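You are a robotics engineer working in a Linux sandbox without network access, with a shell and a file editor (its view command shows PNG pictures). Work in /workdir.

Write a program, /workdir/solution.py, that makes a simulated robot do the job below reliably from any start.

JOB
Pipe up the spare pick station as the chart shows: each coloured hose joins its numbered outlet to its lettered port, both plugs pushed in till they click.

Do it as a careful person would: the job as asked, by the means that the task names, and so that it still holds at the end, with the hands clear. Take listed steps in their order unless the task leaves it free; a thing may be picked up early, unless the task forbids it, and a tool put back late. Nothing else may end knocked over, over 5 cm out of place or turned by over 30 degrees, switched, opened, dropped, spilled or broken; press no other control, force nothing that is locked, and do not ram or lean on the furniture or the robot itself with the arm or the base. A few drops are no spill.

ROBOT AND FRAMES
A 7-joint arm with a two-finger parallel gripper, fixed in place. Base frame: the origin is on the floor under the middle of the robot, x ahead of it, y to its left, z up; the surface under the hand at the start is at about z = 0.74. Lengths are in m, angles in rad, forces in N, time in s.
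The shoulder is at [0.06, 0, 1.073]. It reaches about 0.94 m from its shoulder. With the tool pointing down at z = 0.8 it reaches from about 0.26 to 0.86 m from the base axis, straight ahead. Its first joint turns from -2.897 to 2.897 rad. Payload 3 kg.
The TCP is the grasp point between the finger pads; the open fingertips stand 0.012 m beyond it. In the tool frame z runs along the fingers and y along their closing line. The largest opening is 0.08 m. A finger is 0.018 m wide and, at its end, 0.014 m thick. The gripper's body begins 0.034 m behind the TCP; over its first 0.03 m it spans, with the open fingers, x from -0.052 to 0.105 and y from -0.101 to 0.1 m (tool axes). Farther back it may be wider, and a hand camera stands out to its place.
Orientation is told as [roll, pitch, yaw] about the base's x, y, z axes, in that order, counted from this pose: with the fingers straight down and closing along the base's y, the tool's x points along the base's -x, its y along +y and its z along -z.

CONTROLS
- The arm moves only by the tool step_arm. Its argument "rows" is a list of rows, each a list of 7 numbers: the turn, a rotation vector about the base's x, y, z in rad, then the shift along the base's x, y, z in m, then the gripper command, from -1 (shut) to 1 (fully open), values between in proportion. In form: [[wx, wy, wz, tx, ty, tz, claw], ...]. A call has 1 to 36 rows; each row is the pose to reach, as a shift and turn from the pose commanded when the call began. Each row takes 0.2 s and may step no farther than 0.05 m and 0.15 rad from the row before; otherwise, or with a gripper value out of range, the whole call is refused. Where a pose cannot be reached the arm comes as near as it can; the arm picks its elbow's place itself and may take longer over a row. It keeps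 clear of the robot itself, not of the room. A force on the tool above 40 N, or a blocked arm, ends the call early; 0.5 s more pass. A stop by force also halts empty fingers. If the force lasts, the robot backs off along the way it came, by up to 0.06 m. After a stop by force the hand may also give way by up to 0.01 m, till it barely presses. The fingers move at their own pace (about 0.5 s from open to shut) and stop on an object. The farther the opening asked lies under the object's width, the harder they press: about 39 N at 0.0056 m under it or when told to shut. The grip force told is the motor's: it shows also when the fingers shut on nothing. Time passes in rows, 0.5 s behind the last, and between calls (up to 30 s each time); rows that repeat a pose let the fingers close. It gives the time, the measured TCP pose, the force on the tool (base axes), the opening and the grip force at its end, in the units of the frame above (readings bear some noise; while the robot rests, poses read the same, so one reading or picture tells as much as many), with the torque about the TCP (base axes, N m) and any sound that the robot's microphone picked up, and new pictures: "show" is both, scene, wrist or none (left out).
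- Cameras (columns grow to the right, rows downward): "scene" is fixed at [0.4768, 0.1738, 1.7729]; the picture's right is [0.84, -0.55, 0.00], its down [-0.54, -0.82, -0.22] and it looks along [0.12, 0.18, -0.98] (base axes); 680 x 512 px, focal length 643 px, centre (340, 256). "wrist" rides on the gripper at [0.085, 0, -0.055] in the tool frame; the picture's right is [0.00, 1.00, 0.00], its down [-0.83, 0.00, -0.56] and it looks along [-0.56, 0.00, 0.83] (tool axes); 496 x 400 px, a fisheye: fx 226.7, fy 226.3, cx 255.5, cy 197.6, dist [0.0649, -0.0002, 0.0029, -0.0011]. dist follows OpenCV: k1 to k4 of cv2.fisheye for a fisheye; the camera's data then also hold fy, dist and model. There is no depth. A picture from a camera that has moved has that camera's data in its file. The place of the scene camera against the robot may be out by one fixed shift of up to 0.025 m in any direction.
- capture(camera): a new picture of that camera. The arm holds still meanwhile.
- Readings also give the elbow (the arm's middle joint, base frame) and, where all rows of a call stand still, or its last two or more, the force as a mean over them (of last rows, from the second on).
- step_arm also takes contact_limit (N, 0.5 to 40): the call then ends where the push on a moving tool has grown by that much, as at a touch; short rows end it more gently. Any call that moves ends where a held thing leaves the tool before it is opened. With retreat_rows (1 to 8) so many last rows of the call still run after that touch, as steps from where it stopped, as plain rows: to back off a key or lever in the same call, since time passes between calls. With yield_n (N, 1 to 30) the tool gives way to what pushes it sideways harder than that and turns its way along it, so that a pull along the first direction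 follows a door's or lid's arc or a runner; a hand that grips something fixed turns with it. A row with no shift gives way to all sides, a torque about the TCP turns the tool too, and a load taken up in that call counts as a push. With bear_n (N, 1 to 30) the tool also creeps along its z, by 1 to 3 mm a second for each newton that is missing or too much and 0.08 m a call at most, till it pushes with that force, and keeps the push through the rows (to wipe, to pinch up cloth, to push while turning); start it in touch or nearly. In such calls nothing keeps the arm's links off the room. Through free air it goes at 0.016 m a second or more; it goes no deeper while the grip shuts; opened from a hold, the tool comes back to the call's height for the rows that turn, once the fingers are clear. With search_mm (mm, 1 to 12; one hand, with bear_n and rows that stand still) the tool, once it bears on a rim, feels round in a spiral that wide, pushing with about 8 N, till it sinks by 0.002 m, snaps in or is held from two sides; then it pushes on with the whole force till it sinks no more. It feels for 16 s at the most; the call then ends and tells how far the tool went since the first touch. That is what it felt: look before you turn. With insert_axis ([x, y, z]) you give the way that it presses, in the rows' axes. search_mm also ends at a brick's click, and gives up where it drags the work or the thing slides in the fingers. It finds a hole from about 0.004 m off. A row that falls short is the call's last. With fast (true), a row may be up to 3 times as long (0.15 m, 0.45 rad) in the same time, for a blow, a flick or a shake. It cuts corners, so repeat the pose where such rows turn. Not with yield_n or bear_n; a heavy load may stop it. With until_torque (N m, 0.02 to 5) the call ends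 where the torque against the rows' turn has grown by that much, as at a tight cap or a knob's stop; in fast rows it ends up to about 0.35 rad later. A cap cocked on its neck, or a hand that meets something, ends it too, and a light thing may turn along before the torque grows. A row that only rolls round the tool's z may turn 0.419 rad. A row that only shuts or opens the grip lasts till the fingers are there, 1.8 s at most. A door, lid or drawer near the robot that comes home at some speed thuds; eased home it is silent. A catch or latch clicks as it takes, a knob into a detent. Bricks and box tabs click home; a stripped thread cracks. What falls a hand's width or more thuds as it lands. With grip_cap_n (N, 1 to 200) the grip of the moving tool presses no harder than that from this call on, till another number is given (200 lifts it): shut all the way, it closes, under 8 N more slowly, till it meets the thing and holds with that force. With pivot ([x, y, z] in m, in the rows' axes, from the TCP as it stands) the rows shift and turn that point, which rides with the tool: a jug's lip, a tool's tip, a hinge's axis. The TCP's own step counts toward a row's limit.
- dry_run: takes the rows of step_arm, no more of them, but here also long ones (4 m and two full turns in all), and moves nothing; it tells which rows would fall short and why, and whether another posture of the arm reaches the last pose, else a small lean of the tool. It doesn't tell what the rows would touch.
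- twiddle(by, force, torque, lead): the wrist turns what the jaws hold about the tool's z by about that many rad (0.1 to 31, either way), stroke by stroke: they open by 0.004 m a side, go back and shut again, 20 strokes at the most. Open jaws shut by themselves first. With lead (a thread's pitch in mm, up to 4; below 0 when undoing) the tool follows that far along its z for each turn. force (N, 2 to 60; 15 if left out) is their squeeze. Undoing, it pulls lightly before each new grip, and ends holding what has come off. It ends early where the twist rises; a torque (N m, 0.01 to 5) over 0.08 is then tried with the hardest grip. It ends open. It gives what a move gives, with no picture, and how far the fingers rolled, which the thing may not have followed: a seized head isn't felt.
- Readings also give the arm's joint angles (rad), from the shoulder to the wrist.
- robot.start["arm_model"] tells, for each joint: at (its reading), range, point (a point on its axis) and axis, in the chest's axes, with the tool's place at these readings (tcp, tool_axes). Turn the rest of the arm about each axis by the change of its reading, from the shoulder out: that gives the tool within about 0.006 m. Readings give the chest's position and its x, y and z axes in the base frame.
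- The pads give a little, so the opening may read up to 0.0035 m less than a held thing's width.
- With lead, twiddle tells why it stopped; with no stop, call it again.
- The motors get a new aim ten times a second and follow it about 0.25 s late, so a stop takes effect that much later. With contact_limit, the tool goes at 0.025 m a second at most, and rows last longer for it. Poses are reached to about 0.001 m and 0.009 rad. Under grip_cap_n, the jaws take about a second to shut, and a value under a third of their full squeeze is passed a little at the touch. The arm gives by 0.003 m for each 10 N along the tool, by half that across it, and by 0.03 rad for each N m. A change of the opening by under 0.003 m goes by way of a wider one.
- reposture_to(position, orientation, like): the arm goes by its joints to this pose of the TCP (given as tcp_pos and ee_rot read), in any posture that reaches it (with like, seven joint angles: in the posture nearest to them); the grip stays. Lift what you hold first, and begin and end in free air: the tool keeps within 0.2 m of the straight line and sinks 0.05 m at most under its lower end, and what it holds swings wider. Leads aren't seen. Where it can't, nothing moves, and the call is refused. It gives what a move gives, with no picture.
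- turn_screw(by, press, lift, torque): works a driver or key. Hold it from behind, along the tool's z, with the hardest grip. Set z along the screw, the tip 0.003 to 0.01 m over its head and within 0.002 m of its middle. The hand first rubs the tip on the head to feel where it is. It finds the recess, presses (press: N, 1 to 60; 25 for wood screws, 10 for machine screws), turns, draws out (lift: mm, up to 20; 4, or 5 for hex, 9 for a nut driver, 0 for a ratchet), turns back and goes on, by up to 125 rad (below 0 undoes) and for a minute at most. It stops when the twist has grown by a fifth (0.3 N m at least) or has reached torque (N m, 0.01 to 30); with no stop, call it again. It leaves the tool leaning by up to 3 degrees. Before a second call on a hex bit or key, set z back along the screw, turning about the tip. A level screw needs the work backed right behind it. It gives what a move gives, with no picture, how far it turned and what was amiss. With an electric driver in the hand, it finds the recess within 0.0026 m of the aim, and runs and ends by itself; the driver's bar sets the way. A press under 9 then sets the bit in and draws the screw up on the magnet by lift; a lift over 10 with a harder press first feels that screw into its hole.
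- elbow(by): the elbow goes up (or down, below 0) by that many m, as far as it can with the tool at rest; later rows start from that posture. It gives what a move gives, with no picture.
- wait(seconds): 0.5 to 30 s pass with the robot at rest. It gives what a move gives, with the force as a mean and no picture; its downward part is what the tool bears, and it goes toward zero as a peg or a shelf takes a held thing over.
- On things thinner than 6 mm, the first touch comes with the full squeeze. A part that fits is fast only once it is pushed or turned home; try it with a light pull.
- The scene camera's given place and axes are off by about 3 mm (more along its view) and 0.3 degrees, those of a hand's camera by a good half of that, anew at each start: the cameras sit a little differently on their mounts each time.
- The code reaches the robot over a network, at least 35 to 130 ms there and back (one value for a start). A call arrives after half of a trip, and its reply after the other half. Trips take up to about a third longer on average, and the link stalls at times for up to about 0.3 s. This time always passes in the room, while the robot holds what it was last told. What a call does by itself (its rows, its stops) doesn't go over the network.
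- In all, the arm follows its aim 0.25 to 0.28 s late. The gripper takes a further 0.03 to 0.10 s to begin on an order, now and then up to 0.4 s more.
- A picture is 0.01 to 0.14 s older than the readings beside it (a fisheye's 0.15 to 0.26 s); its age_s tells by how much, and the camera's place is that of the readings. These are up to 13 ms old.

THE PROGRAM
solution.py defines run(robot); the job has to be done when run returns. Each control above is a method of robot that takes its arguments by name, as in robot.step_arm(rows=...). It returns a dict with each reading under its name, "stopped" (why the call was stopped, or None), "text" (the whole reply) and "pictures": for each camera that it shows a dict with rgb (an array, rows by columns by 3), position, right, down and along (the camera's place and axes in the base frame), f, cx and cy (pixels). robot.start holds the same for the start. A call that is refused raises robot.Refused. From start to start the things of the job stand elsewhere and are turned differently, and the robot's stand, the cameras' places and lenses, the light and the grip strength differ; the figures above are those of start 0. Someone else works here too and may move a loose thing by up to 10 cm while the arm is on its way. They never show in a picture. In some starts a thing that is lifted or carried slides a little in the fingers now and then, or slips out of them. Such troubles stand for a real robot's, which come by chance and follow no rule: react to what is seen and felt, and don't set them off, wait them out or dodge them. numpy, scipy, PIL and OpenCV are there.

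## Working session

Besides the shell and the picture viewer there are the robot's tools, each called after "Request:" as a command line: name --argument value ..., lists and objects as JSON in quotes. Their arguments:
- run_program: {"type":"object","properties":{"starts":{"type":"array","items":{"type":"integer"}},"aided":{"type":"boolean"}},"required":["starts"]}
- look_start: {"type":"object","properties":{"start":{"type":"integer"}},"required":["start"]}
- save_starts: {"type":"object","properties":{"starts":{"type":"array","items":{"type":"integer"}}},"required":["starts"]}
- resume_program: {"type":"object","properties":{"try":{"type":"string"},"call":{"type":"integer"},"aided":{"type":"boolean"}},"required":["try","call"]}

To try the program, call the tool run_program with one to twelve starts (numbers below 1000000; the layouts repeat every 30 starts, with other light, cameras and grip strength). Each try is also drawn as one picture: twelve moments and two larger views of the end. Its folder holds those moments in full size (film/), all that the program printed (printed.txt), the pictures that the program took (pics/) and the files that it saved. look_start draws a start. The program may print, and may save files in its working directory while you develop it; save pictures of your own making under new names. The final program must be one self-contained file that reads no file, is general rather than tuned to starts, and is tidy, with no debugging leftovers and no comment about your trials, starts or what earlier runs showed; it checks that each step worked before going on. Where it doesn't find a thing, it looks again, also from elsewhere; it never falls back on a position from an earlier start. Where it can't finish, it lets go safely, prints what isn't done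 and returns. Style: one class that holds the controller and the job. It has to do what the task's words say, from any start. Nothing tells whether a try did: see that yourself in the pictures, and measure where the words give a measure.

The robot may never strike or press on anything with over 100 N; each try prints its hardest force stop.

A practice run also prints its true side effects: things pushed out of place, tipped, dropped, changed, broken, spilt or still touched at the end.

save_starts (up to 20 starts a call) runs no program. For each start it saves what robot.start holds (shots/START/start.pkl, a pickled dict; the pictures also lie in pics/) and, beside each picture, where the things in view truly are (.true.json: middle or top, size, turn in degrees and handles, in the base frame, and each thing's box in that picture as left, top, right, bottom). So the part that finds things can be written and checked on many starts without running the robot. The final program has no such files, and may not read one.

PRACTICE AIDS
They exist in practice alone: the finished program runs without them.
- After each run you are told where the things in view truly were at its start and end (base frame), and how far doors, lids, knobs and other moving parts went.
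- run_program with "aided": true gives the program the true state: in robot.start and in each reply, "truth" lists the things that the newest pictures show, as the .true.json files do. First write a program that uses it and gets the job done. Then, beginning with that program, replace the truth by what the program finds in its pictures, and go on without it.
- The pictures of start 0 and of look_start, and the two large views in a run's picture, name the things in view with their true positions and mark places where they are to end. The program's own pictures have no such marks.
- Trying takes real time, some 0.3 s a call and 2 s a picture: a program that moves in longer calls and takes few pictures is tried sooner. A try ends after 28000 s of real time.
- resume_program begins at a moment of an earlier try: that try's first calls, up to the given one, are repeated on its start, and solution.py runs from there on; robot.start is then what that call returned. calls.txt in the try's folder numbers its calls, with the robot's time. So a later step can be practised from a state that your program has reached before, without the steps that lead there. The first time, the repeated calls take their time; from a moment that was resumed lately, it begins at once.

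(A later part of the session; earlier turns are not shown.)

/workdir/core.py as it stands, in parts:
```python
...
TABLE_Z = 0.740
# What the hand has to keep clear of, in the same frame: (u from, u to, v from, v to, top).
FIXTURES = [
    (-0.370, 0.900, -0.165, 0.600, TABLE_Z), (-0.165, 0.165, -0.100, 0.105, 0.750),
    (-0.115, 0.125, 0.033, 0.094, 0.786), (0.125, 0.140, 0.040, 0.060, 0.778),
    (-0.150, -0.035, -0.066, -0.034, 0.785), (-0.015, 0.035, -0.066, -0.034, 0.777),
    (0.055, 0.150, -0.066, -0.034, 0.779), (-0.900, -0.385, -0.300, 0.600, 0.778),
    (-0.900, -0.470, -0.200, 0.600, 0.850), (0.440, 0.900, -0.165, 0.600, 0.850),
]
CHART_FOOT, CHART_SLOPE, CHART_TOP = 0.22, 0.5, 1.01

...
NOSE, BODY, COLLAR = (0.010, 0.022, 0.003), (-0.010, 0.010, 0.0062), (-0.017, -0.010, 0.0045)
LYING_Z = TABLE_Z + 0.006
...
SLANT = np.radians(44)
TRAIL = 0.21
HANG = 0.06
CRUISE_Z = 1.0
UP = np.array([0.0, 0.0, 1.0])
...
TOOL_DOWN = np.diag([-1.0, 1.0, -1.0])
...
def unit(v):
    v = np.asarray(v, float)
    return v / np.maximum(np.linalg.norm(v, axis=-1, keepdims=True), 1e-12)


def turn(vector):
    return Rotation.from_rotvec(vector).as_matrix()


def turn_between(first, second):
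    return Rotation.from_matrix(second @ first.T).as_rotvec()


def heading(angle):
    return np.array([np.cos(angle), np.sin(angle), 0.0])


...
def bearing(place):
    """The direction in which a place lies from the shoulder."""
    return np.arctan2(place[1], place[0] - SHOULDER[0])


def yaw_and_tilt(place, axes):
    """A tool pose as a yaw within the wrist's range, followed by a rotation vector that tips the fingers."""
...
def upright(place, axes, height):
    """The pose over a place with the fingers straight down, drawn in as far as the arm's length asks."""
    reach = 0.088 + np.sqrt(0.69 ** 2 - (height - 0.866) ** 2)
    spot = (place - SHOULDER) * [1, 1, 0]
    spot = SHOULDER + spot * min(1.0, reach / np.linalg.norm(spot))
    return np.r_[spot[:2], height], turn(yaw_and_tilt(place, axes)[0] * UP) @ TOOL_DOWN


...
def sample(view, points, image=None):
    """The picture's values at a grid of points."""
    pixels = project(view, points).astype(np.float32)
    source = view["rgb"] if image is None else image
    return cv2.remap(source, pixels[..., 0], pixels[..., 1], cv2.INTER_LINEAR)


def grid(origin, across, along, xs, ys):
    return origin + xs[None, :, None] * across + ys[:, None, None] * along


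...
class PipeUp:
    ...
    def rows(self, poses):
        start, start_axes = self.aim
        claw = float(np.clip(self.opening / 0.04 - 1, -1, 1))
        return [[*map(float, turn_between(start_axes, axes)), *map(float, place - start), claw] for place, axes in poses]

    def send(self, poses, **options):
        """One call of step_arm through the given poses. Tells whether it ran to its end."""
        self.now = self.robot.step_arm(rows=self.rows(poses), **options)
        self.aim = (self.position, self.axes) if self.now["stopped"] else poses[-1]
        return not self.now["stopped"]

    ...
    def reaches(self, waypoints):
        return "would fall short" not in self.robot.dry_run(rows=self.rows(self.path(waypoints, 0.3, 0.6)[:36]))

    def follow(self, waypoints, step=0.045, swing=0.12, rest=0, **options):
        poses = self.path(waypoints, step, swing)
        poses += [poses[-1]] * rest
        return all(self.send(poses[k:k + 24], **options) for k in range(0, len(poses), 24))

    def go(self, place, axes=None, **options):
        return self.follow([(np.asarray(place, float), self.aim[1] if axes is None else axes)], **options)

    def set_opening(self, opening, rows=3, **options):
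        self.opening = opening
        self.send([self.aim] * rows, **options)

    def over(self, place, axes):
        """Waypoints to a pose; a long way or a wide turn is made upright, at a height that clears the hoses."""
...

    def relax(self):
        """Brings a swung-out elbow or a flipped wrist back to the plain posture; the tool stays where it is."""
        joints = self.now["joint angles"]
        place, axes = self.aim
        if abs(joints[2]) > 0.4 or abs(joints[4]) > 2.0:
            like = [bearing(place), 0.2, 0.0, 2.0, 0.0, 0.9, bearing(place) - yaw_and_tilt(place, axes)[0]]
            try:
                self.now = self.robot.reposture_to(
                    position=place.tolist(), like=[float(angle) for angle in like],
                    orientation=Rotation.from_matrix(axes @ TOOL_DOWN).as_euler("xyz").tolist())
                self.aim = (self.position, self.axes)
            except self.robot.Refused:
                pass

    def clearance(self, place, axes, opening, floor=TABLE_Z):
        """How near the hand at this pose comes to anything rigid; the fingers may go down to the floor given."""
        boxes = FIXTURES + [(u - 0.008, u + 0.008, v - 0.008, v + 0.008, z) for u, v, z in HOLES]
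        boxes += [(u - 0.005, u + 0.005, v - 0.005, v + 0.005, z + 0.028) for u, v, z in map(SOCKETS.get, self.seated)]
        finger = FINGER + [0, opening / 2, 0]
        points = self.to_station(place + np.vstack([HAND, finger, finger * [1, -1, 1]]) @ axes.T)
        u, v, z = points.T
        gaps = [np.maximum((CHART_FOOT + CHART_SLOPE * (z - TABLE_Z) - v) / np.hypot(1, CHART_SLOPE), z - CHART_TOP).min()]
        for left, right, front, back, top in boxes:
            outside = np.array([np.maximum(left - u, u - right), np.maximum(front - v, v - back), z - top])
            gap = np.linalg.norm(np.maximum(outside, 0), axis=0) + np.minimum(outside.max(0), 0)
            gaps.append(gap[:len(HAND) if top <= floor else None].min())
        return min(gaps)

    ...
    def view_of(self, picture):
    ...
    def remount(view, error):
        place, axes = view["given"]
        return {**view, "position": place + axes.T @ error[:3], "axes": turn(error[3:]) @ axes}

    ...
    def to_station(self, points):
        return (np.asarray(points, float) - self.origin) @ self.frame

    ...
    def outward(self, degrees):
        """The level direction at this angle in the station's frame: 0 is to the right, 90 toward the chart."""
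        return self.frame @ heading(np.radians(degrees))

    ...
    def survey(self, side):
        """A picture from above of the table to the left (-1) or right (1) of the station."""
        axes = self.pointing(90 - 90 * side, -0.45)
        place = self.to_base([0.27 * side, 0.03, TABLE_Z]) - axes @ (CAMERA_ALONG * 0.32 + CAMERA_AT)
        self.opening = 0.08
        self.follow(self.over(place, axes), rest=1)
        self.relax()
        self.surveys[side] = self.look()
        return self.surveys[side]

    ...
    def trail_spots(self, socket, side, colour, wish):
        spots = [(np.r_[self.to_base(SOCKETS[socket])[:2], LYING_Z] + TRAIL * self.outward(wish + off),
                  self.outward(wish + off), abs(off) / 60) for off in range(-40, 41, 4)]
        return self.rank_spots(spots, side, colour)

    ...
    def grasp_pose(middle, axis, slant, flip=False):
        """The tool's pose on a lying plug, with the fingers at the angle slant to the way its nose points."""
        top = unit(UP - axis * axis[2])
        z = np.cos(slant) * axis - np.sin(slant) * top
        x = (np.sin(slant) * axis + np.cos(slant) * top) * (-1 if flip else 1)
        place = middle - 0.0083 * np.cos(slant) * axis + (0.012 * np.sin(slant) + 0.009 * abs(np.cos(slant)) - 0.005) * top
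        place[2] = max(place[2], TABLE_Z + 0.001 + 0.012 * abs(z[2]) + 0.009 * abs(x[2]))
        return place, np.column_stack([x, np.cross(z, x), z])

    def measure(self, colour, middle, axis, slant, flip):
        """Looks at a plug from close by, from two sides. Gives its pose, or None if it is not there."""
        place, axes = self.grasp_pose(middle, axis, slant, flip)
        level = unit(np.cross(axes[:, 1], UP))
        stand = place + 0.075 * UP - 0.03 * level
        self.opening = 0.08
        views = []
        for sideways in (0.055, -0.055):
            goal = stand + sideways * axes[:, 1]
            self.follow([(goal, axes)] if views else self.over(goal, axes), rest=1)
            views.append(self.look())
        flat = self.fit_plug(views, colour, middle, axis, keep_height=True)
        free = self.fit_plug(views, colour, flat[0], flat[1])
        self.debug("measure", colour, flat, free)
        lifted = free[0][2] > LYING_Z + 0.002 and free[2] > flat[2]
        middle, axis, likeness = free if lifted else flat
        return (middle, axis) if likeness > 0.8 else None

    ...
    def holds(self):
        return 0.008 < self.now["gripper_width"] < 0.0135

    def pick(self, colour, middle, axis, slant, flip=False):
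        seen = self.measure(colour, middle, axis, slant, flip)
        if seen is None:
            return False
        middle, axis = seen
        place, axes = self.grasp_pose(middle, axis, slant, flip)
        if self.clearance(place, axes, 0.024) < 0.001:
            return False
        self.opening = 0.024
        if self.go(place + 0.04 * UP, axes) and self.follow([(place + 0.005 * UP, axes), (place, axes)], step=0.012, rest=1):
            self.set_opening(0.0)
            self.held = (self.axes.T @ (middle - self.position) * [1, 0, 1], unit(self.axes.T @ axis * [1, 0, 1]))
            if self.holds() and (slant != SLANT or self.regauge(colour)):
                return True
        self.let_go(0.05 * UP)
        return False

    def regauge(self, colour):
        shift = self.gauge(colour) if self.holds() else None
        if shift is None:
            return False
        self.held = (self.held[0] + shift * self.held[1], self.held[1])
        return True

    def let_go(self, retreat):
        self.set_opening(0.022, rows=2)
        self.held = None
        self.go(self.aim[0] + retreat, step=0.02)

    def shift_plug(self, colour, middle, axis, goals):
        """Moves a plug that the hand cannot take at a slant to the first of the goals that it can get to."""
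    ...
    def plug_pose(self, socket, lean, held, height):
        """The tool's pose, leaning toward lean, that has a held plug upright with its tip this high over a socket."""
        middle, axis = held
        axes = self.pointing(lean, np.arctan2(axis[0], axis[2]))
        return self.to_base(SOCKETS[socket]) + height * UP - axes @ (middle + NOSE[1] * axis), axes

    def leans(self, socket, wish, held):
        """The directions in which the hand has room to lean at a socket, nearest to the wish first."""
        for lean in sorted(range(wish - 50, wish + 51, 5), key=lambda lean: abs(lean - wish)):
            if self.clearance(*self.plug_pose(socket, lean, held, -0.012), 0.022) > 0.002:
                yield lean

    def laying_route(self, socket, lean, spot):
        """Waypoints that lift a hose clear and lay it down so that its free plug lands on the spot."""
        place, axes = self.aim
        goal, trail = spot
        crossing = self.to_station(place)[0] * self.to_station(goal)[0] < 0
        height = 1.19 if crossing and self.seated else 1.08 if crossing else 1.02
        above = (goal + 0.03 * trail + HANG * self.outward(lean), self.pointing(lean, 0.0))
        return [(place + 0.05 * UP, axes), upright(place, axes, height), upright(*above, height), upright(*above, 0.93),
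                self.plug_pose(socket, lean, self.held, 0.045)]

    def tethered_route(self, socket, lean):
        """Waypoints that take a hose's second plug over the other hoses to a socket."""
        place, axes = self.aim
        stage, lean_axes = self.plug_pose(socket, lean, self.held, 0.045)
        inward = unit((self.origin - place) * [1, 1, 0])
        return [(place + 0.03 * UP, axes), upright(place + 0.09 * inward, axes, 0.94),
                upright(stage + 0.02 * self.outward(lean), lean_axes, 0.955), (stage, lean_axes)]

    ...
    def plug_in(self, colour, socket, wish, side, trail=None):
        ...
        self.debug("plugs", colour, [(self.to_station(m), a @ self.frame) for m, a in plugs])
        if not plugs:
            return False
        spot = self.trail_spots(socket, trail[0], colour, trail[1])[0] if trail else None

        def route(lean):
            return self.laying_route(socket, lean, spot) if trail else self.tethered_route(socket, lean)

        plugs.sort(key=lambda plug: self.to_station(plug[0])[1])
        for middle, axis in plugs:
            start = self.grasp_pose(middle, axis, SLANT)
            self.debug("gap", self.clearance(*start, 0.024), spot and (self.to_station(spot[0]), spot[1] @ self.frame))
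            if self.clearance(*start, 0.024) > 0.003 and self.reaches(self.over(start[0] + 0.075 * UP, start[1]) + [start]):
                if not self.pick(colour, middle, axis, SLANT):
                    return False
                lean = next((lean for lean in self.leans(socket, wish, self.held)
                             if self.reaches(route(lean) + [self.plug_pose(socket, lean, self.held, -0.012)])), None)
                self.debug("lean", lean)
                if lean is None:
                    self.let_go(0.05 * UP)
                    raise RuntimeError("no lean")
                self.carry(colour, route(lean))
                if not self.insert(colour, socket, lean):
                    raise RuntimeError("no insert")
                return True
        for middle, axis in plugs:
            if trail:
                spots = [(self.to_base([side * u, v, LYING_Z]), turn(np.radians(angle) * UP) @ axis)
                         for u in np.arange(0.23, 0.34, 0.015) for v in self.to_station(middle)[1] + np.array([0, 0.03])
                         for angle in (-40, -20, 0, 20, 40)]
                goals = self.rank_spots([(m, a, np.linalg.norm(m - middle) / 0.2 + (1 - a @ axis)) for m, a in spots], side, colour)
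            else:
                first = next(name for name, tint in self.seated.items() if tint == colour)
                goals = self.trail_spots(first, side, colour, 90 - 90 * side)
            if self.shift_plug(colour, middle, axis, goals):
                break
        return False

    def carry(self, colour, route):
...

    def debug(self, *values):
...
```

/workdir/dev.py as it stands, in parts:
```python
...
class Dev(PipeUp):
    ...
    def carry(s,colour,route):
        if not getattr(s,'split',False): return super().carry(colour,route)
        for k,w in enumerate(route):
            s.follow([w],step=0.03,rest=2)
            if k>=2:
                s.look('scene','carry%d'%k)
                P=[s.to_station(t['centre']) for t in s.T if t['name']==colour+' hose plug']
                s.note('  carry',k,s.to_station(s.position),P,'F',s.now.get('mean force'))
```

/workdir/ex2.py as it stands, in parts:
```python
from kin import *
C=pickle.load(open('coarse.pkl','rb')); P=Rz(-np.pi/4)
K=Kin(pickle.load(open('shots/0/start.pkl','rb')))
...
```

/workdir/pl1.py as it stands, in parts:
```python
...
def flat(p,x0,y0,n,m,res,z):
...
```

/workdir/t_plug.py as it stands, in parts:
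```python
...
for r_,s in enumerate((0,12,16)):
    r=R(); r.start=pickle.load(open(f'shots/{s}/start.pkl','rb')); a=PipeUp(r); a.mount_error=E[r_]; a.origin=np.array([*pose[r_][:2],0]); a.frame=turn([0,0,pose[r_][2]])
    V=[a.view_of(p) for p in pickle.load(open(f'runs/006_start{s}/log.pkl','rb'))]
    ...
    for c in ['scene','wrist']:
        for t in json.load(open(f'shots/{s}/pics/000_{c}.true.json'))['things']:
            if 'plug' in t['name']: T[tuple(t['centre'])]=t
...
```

```bash
cd /workdir
python3 - <<'E'
s=open('core.py').read()
a=s.index('    def relax('); b=s.index('    def clearance(')
s=s[:a]+'''    def straighten(self):
        """Rises and brings a swung-out elbow or a flipped wrist back to the plain posture."""
        joints = self.now["joint angles"]
        if abs(joints[2]) < 0.45 and abs(joints[4]) < 1.2 and joints[5] > 0:
            return
        self.go(np.r_[self.aim[0][:2], max(self.aim[0][2], CRUISE_Z + 0.04)])
        place, axes = upright(*self.aim, self.aim[0][2])
        like = [bearing(place), 0.2, 0.0, 2.0, 0.0, 0.9, bearing(place) - yaw_and_tilt(place, axes)[0]]
        try:
            self.now = self.robot.reposture_to(
                position=place.tolist(), like=[float(angle) for angle in like],
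                orientation=Rotation.from_matrix(axes @ TOOL_DOWN).as_euler("xyz").tolist())
            self.aim = (self.position, self.axes)
        except self.robot.Refused:
            self.debug("refused")

'''+s[b:]
s=s.replace('''        self.follow(self.over(place, axes), rest=1)
        self.relax()
''','''        self.straighten()
        self.follow(self.over(place, axes), rest=1)
''')
s=s.replace('''    return np.r_[spot[:2], height], turn(yaw_and_tilt(place, axes)[0] * UP) @ TOOL_DOWN''','''    yaw = np.clip(yaw_and_tilt(place, axes)[0], bearing(place) - 1.95, bearing(place) + 3.52)
    return np.r_[spot[:2], height], turn(yaw * UP) @ TOOL_DOWN''')
s=s.replace("middle - 0.0083 * np.cos(slant) * axis","middle - GRIP * np.cos(slant) / np.cos(SLANT) * axis").replace("TRAIL = 0.21\nHANG = 0.06","GRIP = 0.0075\nTRAIL = 0.21\nHANG = 0.08")
s=s.replace('''        lifted = free[0][2] > LYING_Z + 0.002 and free[2] > flat[2]
        middle, axis, likeness = free if lifted else flat
''','''        lifted = (free[0][2] > LYING_Z + 0.0025 or abs(free[1][2]) > 0.16) and free[2] > flat[2]
        middle, axis, likeness = free if lifted else flat
        middle[2] = max(middle[2], TABLE_Z + NOSE[2] - 0.02 * axis[2])
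''')
a=s.index('        self.opening = 0.024\n        if self.go(place + 0.04'); b=s.index('    def regauge(')
s=s[:a]+'''        self.opening = 0.024
        if self.go(place + 0.04 * UP, axes) and self.follow([(place + 0.005 * UP, axes), (place, axes)], step=0.012, rest=1):
            for _ in range(3):
                self.set_opening(0.0)
                self.held = (self.axes.T @ (middle - self.position) * [1, 0, 1], unit(self.axes.T @ axis * [1, 0, 1]))
                if not self.holds() or (slant == SLANT and not self.regauge(colour)):
                    break
                if slant != SLANT or abs(self.grip_error()) < 0.0025:
                    return True
                middle = self.position + self.axes @ self.held[0]
                place = self.aim[0] + self.grip_error() * unit(axis * [1, 1, 0])
                self.set_opening(0.018, rows=2)
                if self.clearance(place, axes, 0.018) < 0.001 or not self.go(place, step=0.005, rest=1):
                    break
        self.let_go(0.05 * UP)
        return False

    def grip_error(self):
        """How much farther than is best the held plug stands out of the fingers."""
        return self.held[0] @ self.held[1] - GRIP

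'''+s[b:]
a=s.index('    def laying_route('); b=s.index('    def tethered_route(')
s=s[:a]+'''    def laying_route(self, socket, lean, spot, share):
        """Waypoints that lift a hose clear and lay it down with its free plug toward the spot, that share of the way."""
        place, axes = self.aim
        goal, trail = spot
        stage, lean_axes = self.plug_pose(socket, lean, self.held, 0.045)
        tail = unit(trail - max(trail @ self.outward(lean), 0) * self.outward(lean))
        tipped = turn(0.5 * np.cross(UP, tail)) @ lean_axes
        above = stage + share * (goal + 0.02 * trail - HANG * tail - stage)
        crossing = self.to_station(place)[0] * self.to_station(goal)[0] < 0
        height = 1.19 if crossing and self.seated else 1.08 if crossing else 1.03
        return [(place + 0.05 * UP, axes), upright(place, axes, height), upright(above + HANG * tail, lean_axes, height),
                (np.r_[above[:2], 1.02], tipped), (np.r_[above[:2], 0.92], tipped), (stage + 0.01 * UP, tipped),
                (stage, lean_axes)]

'''+s[b:]
a=s.index('        def route(lean):'); b=s.index('        plugs.sort(')
s=s[:a]+'''        def routes():
            for lean in self.leans(socket, wish, self.held):
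                bottom = self.plug_pose(socket, lean, self.held, -0.012)
                for share in (1.0, 0.7, 0.45) if trail else (1.0,):
                    route = self.laying_route(socket, lean, spot, share) if trail else self.tethered_route(socket, lean)
                    if self.reaches(route + [bottom]):
                        self.debug("lean", lean, share)
                        yield lean, route

'''+s[b:]
a=s.index('                lean = next((lean for'); b=s.index('                if lean is None:')
s=s[:a]+'''                lean, route = next(routes(), (None, None))
'''+s[b:]
s=s.replace("self.carry(colour, route(lean))","self.carry(colour, route)")
s=s.replace('''                first = next(name for name, tint in self.seated.items() if tint == colour)
                goals = self.trail_spots(first, side, colour, 90 - 90 * side)''','''                first = next(name for name, tint in self.seated.items() if tint == colour)
                goals = self.trail_spots(first, side, colour, TRAILS[first])''')
s=s.replace("GRIP = 0.0075",'TRAILS = {"1": 185, "2": 160, "E": 5, "D": -5, "5": -15}\nGRIP = 0.0075')
open('core.py','w').write(s)
s=open('solution.py').read()
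a=s.index('PLAN='); b=s.index('def job')
s=s[:a]+"PLAN=[('blue',-1,'1',45,(-1,185),'B',300),('red',1,'2',45,(-1,160),'A',300),('green',-1,'E',295,(1,5),'3',45),('yellow',1,'D',285,(1,-5),'4',45),('black',-1,'5',45,(1,-15),'C',290)]\n"+s[b:]
open('solution.py','w').write(s)
s=open('dev.py').read()
s=s.replace("if k>=2:","if k>=3 and k!=5:").replace("P=[s.to_station(t['centre']) for t in s.T if t['name']==colour+' hose plug']","P=[s.to_station(t['centre']).round(3) for t in s.T if t['name']==colour+' hose plug' and np.linalg.norm(t['centre']-s.position)>0.03]").replace("s.to_station(s.position),P,'F',s.now.get('mean force'))","s.to_station(s.position).round(3),P)")
open('dev.py','w').write(s)
E
cat > rep.sh <<'E'
#!/bin/bash
for d in /workdir/runs/$1*; do echo "== $d"; grep -v "it sank and\|HEARD snap" $d/dev.txt | sed 's/(1 is at the shoulder)//; s/; another posture.*//; s/  */ /g' | cut -c1-${2:-170}; done
E
chmod +x rep.sh
```

```text
(no output)
```

Request:
run_program --starts '[21]' --aided true

```text
start 21: the program ran to its end; ended at 96 s after 64 calls; force stops 0; side effects: none; picture: runs/011_start21/film.png
truly, at the start (base frame, m): blue air hose middle [0.396, 0.422, 0.743]; blue hose plug middle [0.498, 0.52, 0.746], turned -43.0 degrees; blue hose plug middle [0.302, 0.316, 0.746], turned -43.0 degrees; red air hose middle [0.794, 0.11, 0.743]; red hose plug middle [0.916, 0.182, 0.746], turned -62.0 degrees; red hose plug middle [0.667, 0.048, 0.746], turned -62.0 degrees; green air hose middle [0.453, 0.492, 0.744]; green hose plug middle [0.548, 0.597, 0.746], turned -41.0 degrees; green hose plug middle [0.373, 0.377, 0.746], turned -33.0 degrees; yellow air hose middle [0.688, 0.128, 0.743]; yellow hose plug middle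 [0.763, 0.248, 0.746], turned -34.0 degrees; yellow hose plug middle [0.606, 0.013, 0.746], turned -34.0 degrees; black air hose middle [0.412, 0.516, 0.743]; black hose plug middle [0.512, 0.617, 0.746], turned -43.0 degrees; black hose plug middle [0.319, 0.409, 0.746], turned -43.0 degrees
truly, at the end (base frame, m): blue air hose middle [0.384, 0.465, 0.745]; blue hose plug middle [0.421, 0.601, 0.746], turned -4.0 degrees; blue hose plug middle [0.32, 0.339, 0.746], turned -34.0 degrees; red air hose middle [0.794, 0.11, 0.743]; red hose plug middle [0.916, 0.182, 0.746], turned -62.0 degrees; red hose plug middle [0.667, 0.048, 0.746], turned -62.0 degrees; green air hose middle [0.433, 0.508, 0.743]; green hose plug middle [0.543, 0.594, 0.746], turned -57.0 degrees; green hose plug middle [0.361, 0.392, 0.746], turned -17.0 degrees; yellow air hose middle [0.688, 0.128, 0.743]; yellow hose plug middle [0.763, 0.248, 0.746], turned -34.0 degrees; yellow hose plug middle [0.606, 0.013, 0.746], turned -34.0 degrees; black air hose middle [0.412, 0.516, 0.743]; black hose plug middle [0.512, 0.617, 0.746], turned -43.0 degrees; black hose plug middle [0.319, 0.409, 0.746], turned -43.0 degrees; folded teal t-shirt middle [0.117, 0.744, 0.769], turned -44.0 degrees
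```

```bash
cd /workdir; ./rep.sh 011
```

```text
== /workdir/runs/011_start21
 15.9 85 [ 0.5111 0.2571 -0.0001] [ 0.0023 -0.0004 0.0023 0.0013 -0.0049 0.0007]
 25.6 plugs blue (([-0.1963 0.1755 0.746 ] [-0.0409 0.9992 0. ]) ([-0.1908 -0.1045 0.746 ] [ 0.0414 -0.9991 0. ]))
 25.6 gap -0.0160 ([-0.2874 0.0171 0.7461] [-0.9877 -0.1564 0. ])
 25.6 gap 0.0060 ([-0.2874 0.0171 0.7461] [-0.9877 -0.1564 0. ])
 25.6 dry 13 row 7, 8, 9, 10, 11 (row 7: joint 7 at its end ; short by 0.006 m and 1.588 rad; another
 25.6 shift [-0.29 0.1755 0.7531] 90.0000 True
 33.7 measure blue | err [ 0.3 1.1 -0.1] yaw 1.1 z 0.7459 pitch 0.0 lk 0.96 | err [-0.3 1.1 0.3] yaw 1.0 z 0.7464 pitch -2.0 lk 0.96
 37.8 SHORT 0.0032 0.0086 [ 0.66 0.87 0.23 1.63 -0.28 0.66 0.2 ]
 50.2 plugs blue (([-0.2892 0.1772 0.746 ] [-0.5348 0.845 0. ]) ([-0.1897 -0.0847 0.746 ] [ 0.1893 -0.9819 0. ]))
 50.2 gap -0.0063 ([-0.2874 0.0171 0.7461] [-0.9877 -0.1564 0. ])
 50.2 gap 0.0104 ([-0.2874 0.0171 0.7461] [-0.9877 -0.1564 0. ])
 50.2 dry 14 row 7, 8, 9, 10, 11 (row 7: joint 7 at its end ; short by 0.005 m and 1.728 rad; another
 50.2 dry 16 row 7, 8, 9, 10, 11 (row 7: joint 7 at its end ; short by 0.005 m and 1.728 rad; another
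 50.2 shift [-0.3036 0.1749 0.755 ] 75.0000 True
 59.7 measure blue | err [ 0.9 -0.1 -0.1] yaw 1.0 z 0.7459 pitch 0.0 lk 0.91 | err [ 2.4 -0.3 -2.2] yaw 0.8 z 0.7440 pitch -3.5 lk 0.96
 75.8 plugs blue (([-0.3052 0.1777 0.746 ] [-0.623 0.7822 0. ]) ([-0.1923 -0.0772 0.746 ] [ 0.2059 -0.9786 0. ]))
 75.8 gap -0.0026 ([-0.2874 0.0171 0.7461] [-0.9877 -0.1564 0. ])
 75.8 gap 0.0104 ([-0.2874 0.0171 0.7461] [-0.9877 -0.1564 0. ])
 75.8 dry 14 row 7, 8, 9, 10, 11 (row 7: joint 7 at its end ; short by 0.005 m and 1.728 rad; another
 75.8 dry 16 row 7, 8, 9, 10, 11 (row 7: joint 7 at its end ; short by 0.006 m and 1.71 rad; another 
 75.8 shift [-0.3018 0.1736 0.756 ] 60.0000 True
 86.2 measure blue | err [ 0.8 0.6 -0.1] yaw 1.2 z 0.7459 pitch 0.0 lk 0.93 | err [ 2. 0.4 -1.3] yaw 1.8 z 0.7448 pitch -2.8 lk 0.95
```

```bash
cd /workdir; python3 - <<'E'
s=open('core.py').read()
a=s.index('        return [[*map(float, turn_between(start_axes, axes))'); b=s.index('    def send(')
s=s[:a]+'''        rows, last = [], np.zeros(3)
        for place, axes in poses:
            short = turn_between(start_axes, axes)
            last = min(short, short - 2 * np.pi * unit(short), key=lambda vector: np.linalg.norm(vector - last))
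            rows.append([*last.tolist(), *(place - start).tolist(), claw])
        return rows

'''+s[b:]
open('core.py','w').write(s)
E
cat > t_f.py <<'E'
from core import *
import pickle,cam
L=[p for p in pickle.load(open('runs/011_start21/log.pkl','rb')) if p['cam']=='wrist']
ims=[]
for k in (0,2):
    v=PipeUp.remount(L[k],np.array([ 0.0023,-0.0004,0.0023,0.0013,-0.0049,0.0007])); o,F=L[-1]['origin'],L[-1]['frame']
    us=np.arange(-0.2,0.2,0.0004); vs=np.arange(-0.13,0.13,0.0004)
    im=sample(v,grid(o+UP*0.75,F[:,0],F[:,1],us,vs))[...,::-1]
    im=np.clip(255*(im/255.)**0.6,0,255).astype(np.uint8)
    ims.append(cam.grid(np.ascontiguousarray(im),(-0.2,0.2),(-0.13,0.13),0.0004,0.02))
cv2.imwrite('v/b.png',np.vstack(ims))
E
python3 t_f.py
```

```text
(no output)
```

View /workdir/v/b.png

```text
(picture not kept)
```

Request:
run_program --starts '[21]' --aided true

```text
start 21: the program ran to its end; ended at 118 s after 61 calls; force stops 0; side effects: none; picture: runs/012_start21/film.png
truly, at the start (base frame, m): blue air hose middle [0.396, 0.422, 0.743]; blue hose plug middle [0.498, 0.52, 0.746], turned -43.0 degrees; blue hose plug middle [0.302, 0.316, 0.746], turned -43.0 degrees; red air hose middle [0.794, 0.11, 0.743]; red hose plug middle [0.916, 0.182, 0.746], turned -62.0 degrees; red hose plug middle [0.667, 0.048, 0.746], turned -62.0 degrees; green air hose middle [0.453, 0.492, 0.744]; green hose plug middle [0.548, 0.597, 0.746], turned -41.0 degrees; green hose plug middle [0.373, 0.377, 0.746], turned -33.0 degrees; yellow air hose middle [0.688, 0.128, 0.743]; yellow hose plug middle [0.763, 0.248, 0.746], turned -34.0 degrees; yellow hose plug middle [0.606, 0.013, 0.746], turned -34.0 degrees; black air hose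 middle [0.412, 0.516, 0.743]; black hose plug middle [0.512, 0.617, 0.746], turned -43.0 degrees; black hose plug middle [0.319, 0.409, 0.746], turned -43.0 degrees
truly, at the end (base frame, m): blue air hose middle [0.396, 0.422, 0.743]; blue hose plug middle [0.498, 0.52, 0.746], turned -43.0 degrees; blue hose plug middle [0.302, 0.316, 0.746], turned -43.0 degrees; red air hose middle [0.794, 0.11, 0.743]; red hose plug middle [0.916, 0.182, 0.746], turned -62.0 degrees; red hose plug middle [0.667, 0.048, 0.746], turned -62.0 degrees; green air hose middle [0.453, 0.492, 0.744]; green hose plug middle [0.548, 0.597, 0.746], turned -41.0 degrees; green hose plug middle [0.373, 0.377, 0.746], turned -33.0 degrees; yellow air hose middle [0.688, 0.128, 0.743]; yellow hose plug middle [0.763, 0.248, 0.746], turned -34.0 degrees; yellow hose plug middle [0.606, 0.013, 0.746], turned -34.0 degrees; black air hose middle [0.412, 0.516, 0.743]; black hose plug middle [0.512, 0.617, 0.746], turned -43.0 degrees; black hose plug middle [0.319, 0.409, 0.746], turned -43.0 degrees; piping chart middle [0.776, 0.476, 0.873], turned -53.0 degrees
```

```bash
cd /workdir; ./rep.sh 012 150
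```

```text
== /workdir/runs/012_start21
 15.8 86 [0.5111 0.2571 0.0002] [ 0.0023 -0.0002 0.0022 0.0014 -0.0045 0.0006]
 25.5 plugs blue (([-0.1964 0.1751 0.746 ] [-0.0384 0.9993 0. ]) ([-0.1909 -0.1048 0.746 ] [ 0.0219 -0.9998 0. ]))
 25.5 gap -0.0144 ([-0.2874 0.0171 0.7458] [-0.9877 -0.1564 0. ])
 25.5 gap 0.0058 ([-0.2874 0.0171 0.7458] [-0.9877 -0.1564 0. ])
 40.6 measure blue | err [1.5 0.3 0.2] yaw -0.3 z 0.7462 pitch 0.0 lk 0.97 | err [1.5 0.3 0.4] yaw -0.3 z 0.7464 pitch -1.7 lk 0.97
 43.0 SHORT 0.0167 0.0022 [ 0.99 0.89 -0.11 2.04 0.02 -0.58 -3.02]
 44.4 SHORT 0.0167 0.0039 [ 0.99 0.89 -0.12 2.04 0.02 -0.58 -3.02]
 45.5 SHORT 0.0167 0.0039 [ 0.99 0.89 -0.12 2.04 0.02 -0.58 -3.02]
 46.8 SHORT 0.0176 0.0039 [ 1. 0.75 -0.13 2.11 -0. -0.51 -3.01]
 48.7 SHORT 0.0178 0.0039 [ 1.18 0.2 -0.3 2.21 0.06 -0.06 -3.12]
 61.4 plugs blue (([-0.1956 0.1752 0.746 ] [-0.0461 0.9989 0. ]) ([-0.1902 -0.1049 0.746 ] [ 0.0244 -0.9997 0. ]))
 61.4 gap -0.0146 ([-0.2892 0.0317 0.7458] [-0.9962 -0.0872 0. ])
 61.4 gap 0.0060 ([-0.2892 0.0317 0.7458] [-0.9962 -0.0872 0. ])
 76.0 measure blue | err [1.6 0.7 0.2] yaw 0.1 z 0.7462 pitch 0.0 lk 0.96 | err [ 1.2 0.7 -1.5] yaw -0.0 z 0.7445 pitch -0.1 lk 0.98
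 78.3 SHORT 0.0148 0.0044 [ 1. 0.9 -0.13 2.03 -0. -0.58 -3. ]
 79.7 SHORT 0.0147 0.0035 [ 1. 0.9 -0.13 2.03 -0. -0.58 -3. ]
 80.9 SHORT 0.0147 0.0035 [ 1. 0.9 -0.13 2.03 -0. -0.58 -3. ]
 82.0 SHORT 0.0128 0.0044 [ 1.01 0.76 -0.15 2.1 -0.02 -0.52 -2.99]
 84.1 SHORT 0.0136 0.0035 [ 1.13 0.21 -0.26 2.21 -0.02 -0.07 -3.05]
 96.8 plugs blue (([-0.1955 0.1748 0.746 ] [-0.0425 0.9991 0. ]) ([-0.1902 -0.1047 0.746 ] [ 0.007 -1. 0. ]))
 96.8 gap -0.0139 ([-0.2892 0.0317 0.7458] [-0.9962 -0.0872 0. ])
 96.8 gap 0.0057 ([-0.2892 0.0317 0.7458] [-0.9962 -0.0872 0. ])
 111.6 measure blue | err [1.5 0.6 0.2] yaw -0.1 z 0.7462 pitch 0.0 lk 0.96 | err [ 1. 0.6 -1.8] yaw -0.2 z 0.7442 pitch -0.8 lk 0.98
 113.9 SHORT 0.0133 0.0015 [ 1.03 0.9 -0.17 2.03 -0.03 -0.58 -2.95]
 115.2 SHORT 0.0134 0.0015 [ 1.03 0.9 -0.17 2.03 -0.03 -0.58 -2.95]
 116.4 SHORT 0.0134 0.0015 [ 1.03 0.9 -0.17 2.03 -0.03 -0.58 -2.95]
 117.6 SHORT 0.0129 0.0024 [ 1.04 0.77 -0.19 2.11 -0.05 -0.52 -2.94]
```

```bash
cd /workdir
python3 - <<'E'
s=open('core.py').read()
a=s.index('FIXTURES = ['); b=s.index('CHART_FOOT')
s=s[:a]+'''FIXTURES = [
    (-0.370, 0.900, -0.165, 0.600, TABLE_Z), (-0.165, 0.165, -0.103, 0.106, 0.750),
    (-0.105, 0.105, 0.033, 0.095, 0.786), (-0.122, 0.122, 0.042, 0.058, 0.776),
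    (-0.146, -0.035, -0.066, -0.034, 0.785), (-0.015, 0.035, -0.066, -0.034, 0.777),
    (0.055, 0.148, -0.066, -0.034, 0.779), (-0.900, -0.385, -0.300, 0.600, 0.778),
    (-0.900, -0.470, -0.200, 0.600, 0.850), (0.440, 0.900, -0.165, 0.600, 0.850),
]
'''+s[b:]
open('core.py','w').write(s)
E
cat > ex3.py <<'E'
from core import *
import pickle,json
C=pickle.load(open('coarse.pkl','rb'))
class R: pass
ims=[]
for s in range(30):
    r=R(); r.start=pickle.load(open(f'shots/{s}/start.pkl','rb')); a=PipeUp(r); a.origin=np.array([C[s][1][1],C[s][1][2],0]); a.frame=turn([0,0,-np.pi/4])
    T={}
    for c in ['scene','wrist']:
        for t in json.load(open(f'shots/{s}/pics/000_{c}.true.json'))['things']:
            if 'plug' in t['name']: T[tuple(t['centre'])]=t
    line='%2d '%s; im=np.full((290,420,3),110,np.uint8); px=lambda p:(int(200+p[0]*500),int(190-p[1]*500))
    cv2.rectangle(im,px((-.165,-.1)),px((.165,.105)),(70,70,70),-1); cv2.line(im,px((-.4,-.165)),px((.45,-.165)),(0,0,0)); cv2.putText(im,str(s),px((-.02,0)),0,0.7,(255,255,255),1)
    for col,bgr in dict(blue=(255,80,0),red=(0,0,255),green=(0,200,0),yellow=(0,220,255),black=(0,0,0)).items():
        P=sorted([t for t in T.values() if t['name'].startswith(col)],key=lambda t:a.to_station(t['centre'])[1])
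        line+='| '+col[:3]+' '
        if len(P)==2: cv2.line(im,px(a.to_station(P[0]['centre'])),px(a.to_station(P[1]['centre'])),bgr,1)
        for t in P:
            st=a.to_station(t['centre']); ax=heading(np.radians(t['yaw']+90))
            far=(st[1]>0.1) if len(P)==1 else t is P[1]
            if ((ax@a.frame)[1]>0)!=far: ax=-ax
            m=np.array(t['centre'])-0.0025*ax
            cv2.line(im,px(a.to_station(m-.017*ax)),px(a.to_station(m+.02*ax)),bgr,5)
            gs=a.clearance(*a.grasp_pose(m,ax,SLANT),0.02)
            gv=max(a.clearance(*a.grasp_pose(m,ax,np.radians(sl),f),0.018) for sl in (90,75,105,60,120) for f in (0,1))
            line+=('S' if gs>0.003 else 'v' if gv>0.001 else '-')+('f%2d'%(100*np.linalg.norm(m[:2]-[.06,0])) if far else 'n')+' '
        line+='   '*(2-len(P))
    print(line); ims.append(im)
cv2.imwrite('v/a.png',cv2.resize(np.vstack([np.hstack(ims[k:k+5]) for k in range(0,30,5)]),None,fx=0.75,fy=0.75,interpolation=cv2.INTER_AREA))
E
python3 ex3.py
```

```text
 0 | blu vn Sf73 | red Sn Sf87 | gre vn vf83 | yel vn vf83 | bla Sn vf77 
 1 | blu vn Sf78 | red Sn Sf85 | gre vn -f87 | yel vn vf80 | bla Sn -f85 
 2 | blu vn Sf64 | red Sn -f80 | gre vn vf66 | yel vn vf68 | bla Sn Sf67 
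 3 | blu vn Sf73 | red Sn Sf81 | gre vn -f88 | yel vn Sf78 | bla Sn -f81 
 4 | blu Sn -f76 | red Sn Sf79 | gre vn vf74 | yel vn Sf73 | bla vn Sf67 
 5 | blu vn Sf61 | red Sn vf66 | gre vn -f66 | yel Sn Sf73 | bla vn Sf57 
 6 | blu vn Sf70 | red Sn -f81 | gre vn -f75 | yel vn -f79 | bla vn Sf69 
 7 | blu vn Sf63 | red -n Sf77 | gre vn -f71 | yel vn vf72 | bla vn vf63 
 8 | blu vn Sf55 | red Sn Sf73 | gre vn vf60 | yel vn vf67 | bla Sn Sf56 
 9 | blu vn Sf56 | red Sn Sf72 | gre vn vf60 | yel vn -f72 | bla vn -f66 
10 | blu vn Sf65 | red Sn Sf73 | gre vn vf71 | yel vn -f78 | bla Sn Sf67 
11 | blu vn vf63 | red Sn -f79 | gre vn -f70 | yel Sn vf67 | bla vn -f71 
12 | blu vn Sf57 | red Sn -f76 | gre vn -f68 | yel vn Sf66 | bla Sn Sf60 
13 | blu Sn -f79 | red Sn Sf85 | gre vn vf74 | yel Sn vf78 | bla Sn -f80 
14 | blu vn Sf73 | red Sn Sf82 | gre vn -f83 | yel vn Sf78 | bla Sn vf76 
15 | blu vn Sf76 | red Sn Sf86 | gre vn vf78 | yel vn vf77 | bla vn Sf71 
16 | blu vn Sf60 | red -n Sf67 | gre vn -f68 | yel vn vf65 | bla Sn -f64 
17 | blu vn Sf56 | red Sn Sf74 | gre vn vf59 | yel Sn -f74 | bla Sn Sf58 
18 | blu vn vf61 | red Sn -f76 | gre vn -f75 | yel Sn Sf66 | bla vn Sf65 
19 | blu Sn -f64 | red Sn Sf72 | gre vn vf61 | yel vn vf65 | bla Sn Sf59 
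20 | blu vn Sf63 | red -n Sf79 | gre vn -f68 | yel vn Sf78 | bla Sn Sf61 
21 | blu vn Sf67 | red Sn -f87 | gre -n -f76 | yel vn vf74 | bla Sn -f76 
22 | blu vn Sf58 | red Sn -f73 | gre vn -f67 | yel vn Sf70 | bla Sn Sf60 
23 | blu vn Sf64 | red Sn -f75 | gre vn vf67 | yel Sn -f77 | bla Sn -f71 
24 | blu vn -f69 | red Sn -f71 | gre vn vf63 | yel vn Sf64 | bla vn vf57 
25 | blu vn Sf71 | red Sn -f81 | gre vn -f76 | yel vn -f81 | bla Sn vf74 
26 | blu Sn -f82 | red Sn Sf82 | gre -n -f84 | yel vn Sf79 | bla vn vf74 
27 | blu vn vf72 | red Sn Sf85 | gre vn vf74 | yel -n Sf77 | bla Sn -f83 
28 | blu vn Sf70 | red Sn -f81 | gre vn -f77 | yel vn Sf75 | bla Sn -f78 
29 | blu vn vf71 | red Sn vf74 | gre vn vf76 | yel vn Sf78 | bla Sn -f80 
```

View /workdir/v/a.png

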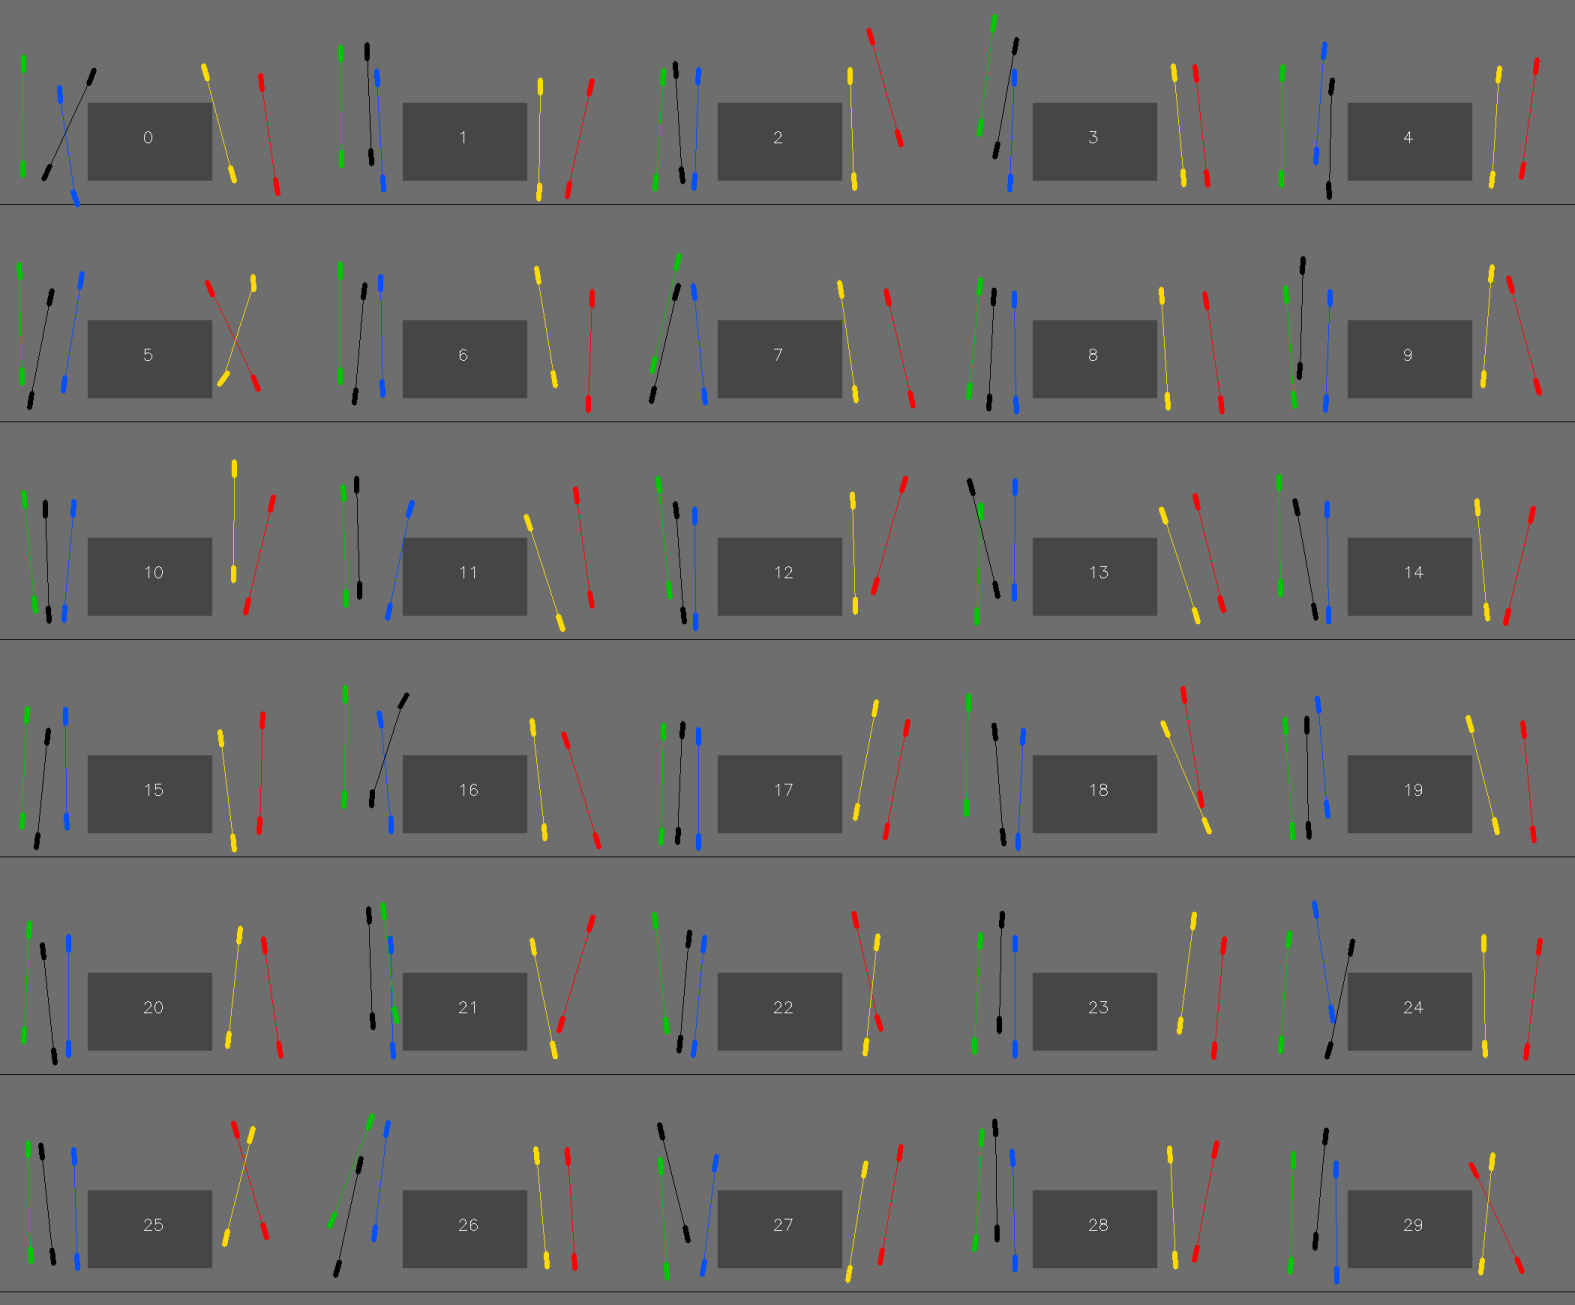

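```bash
cd /workdir; cat > ex4.py <<'E'
from core import *
import pickle,json,collections
np.set_printoptions(precision=3,suppress=True,linewidth=200)
C=pickle.load(open('coarse.pkl','rb'))
class R: pass
D=collections.defaultdict(list); ims=[]
for s in range(30):
    r=R(); r.start=pickle.load(open(f'shots/{s}/start.pkl','rb')); a=PipeUp(r); a.origin=np.array([C[s][1][1],C[s][1][2],0]); a.frame=turn([0,0,-np.pi/4])
    T={}
    for c in ['scene','wrist']:
        for t in json.load(open(f'shots/{s}/pics/000_{c}.true.json'))['things']:
            if 'hose' not in t['name']: T[t['name']]=t
    for n,t in T.items(): D[n].append(np.r_[a.to_station(t.get('centre',t.get('top'))),t.get('size',[0,0,0]),t.get('yaw',0)])
    v=a.view_of(r.start['pictures']['wrist'])
    us=np.arange(-0.7,0.75,0.0036); vs=np.arange(0.5,-0.3,-0.0036)
    im=np.ascontiguousarray(sample(v,grid(a.origin+UP*0.76,a.frame[:,0],a.frame[:,1],us,vs))[...,::-1].clip(0,255).astype(np.uint8))
    for u in (-0.47,-0.385,0.44): c=int((u+.7)/.0036); cv2.line(im,(c,0),(c,300),(0,255,255),1)
    for w in (-0.165,0.22): c=int((.5-w)/.0036); cv2.line(im,(0,c),(500,c),(0,255,255),1)
    cv2.putText(im,str(s),(5,20),0,0.7,(0,0,255),2); ims.append(im)
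for n,L in D.items():
    L=np.array(L); print(n,len(L),'min',L.min(0),'max',L.max(0))
sel=[0,3,4,7,13,16,20,21,24,26,27,29,1,2,5,6]
cv2.imwrite('v/a.png',np.vstack([np.hstack([ims[j] for j in sel[k:k+4]]) for k in range(0,16,4)]))
E
python3 ex4.py
```

```text
control box 6 min [  0.48   -0.094   0.765   0.08    0.022   0.051 -48.   ] max [  0.486  -0.09    0.765   0.08    0.022   0.051 -48.   ]
piping chart 7 min [ -0.059   0.345   0.873   0.42    0.193   0.265 -55.   ] max [  0.114   0.364   0.873   0.42    0.193   0.265 -35.   ]
folded teal t-shirt 3 min [ -0.629   0.064   0.788   0.286   0.372   0.02  -45.   ] max [ -0.624   0.073   0.788   0.286   0.372   0.02  -45.   ]
```

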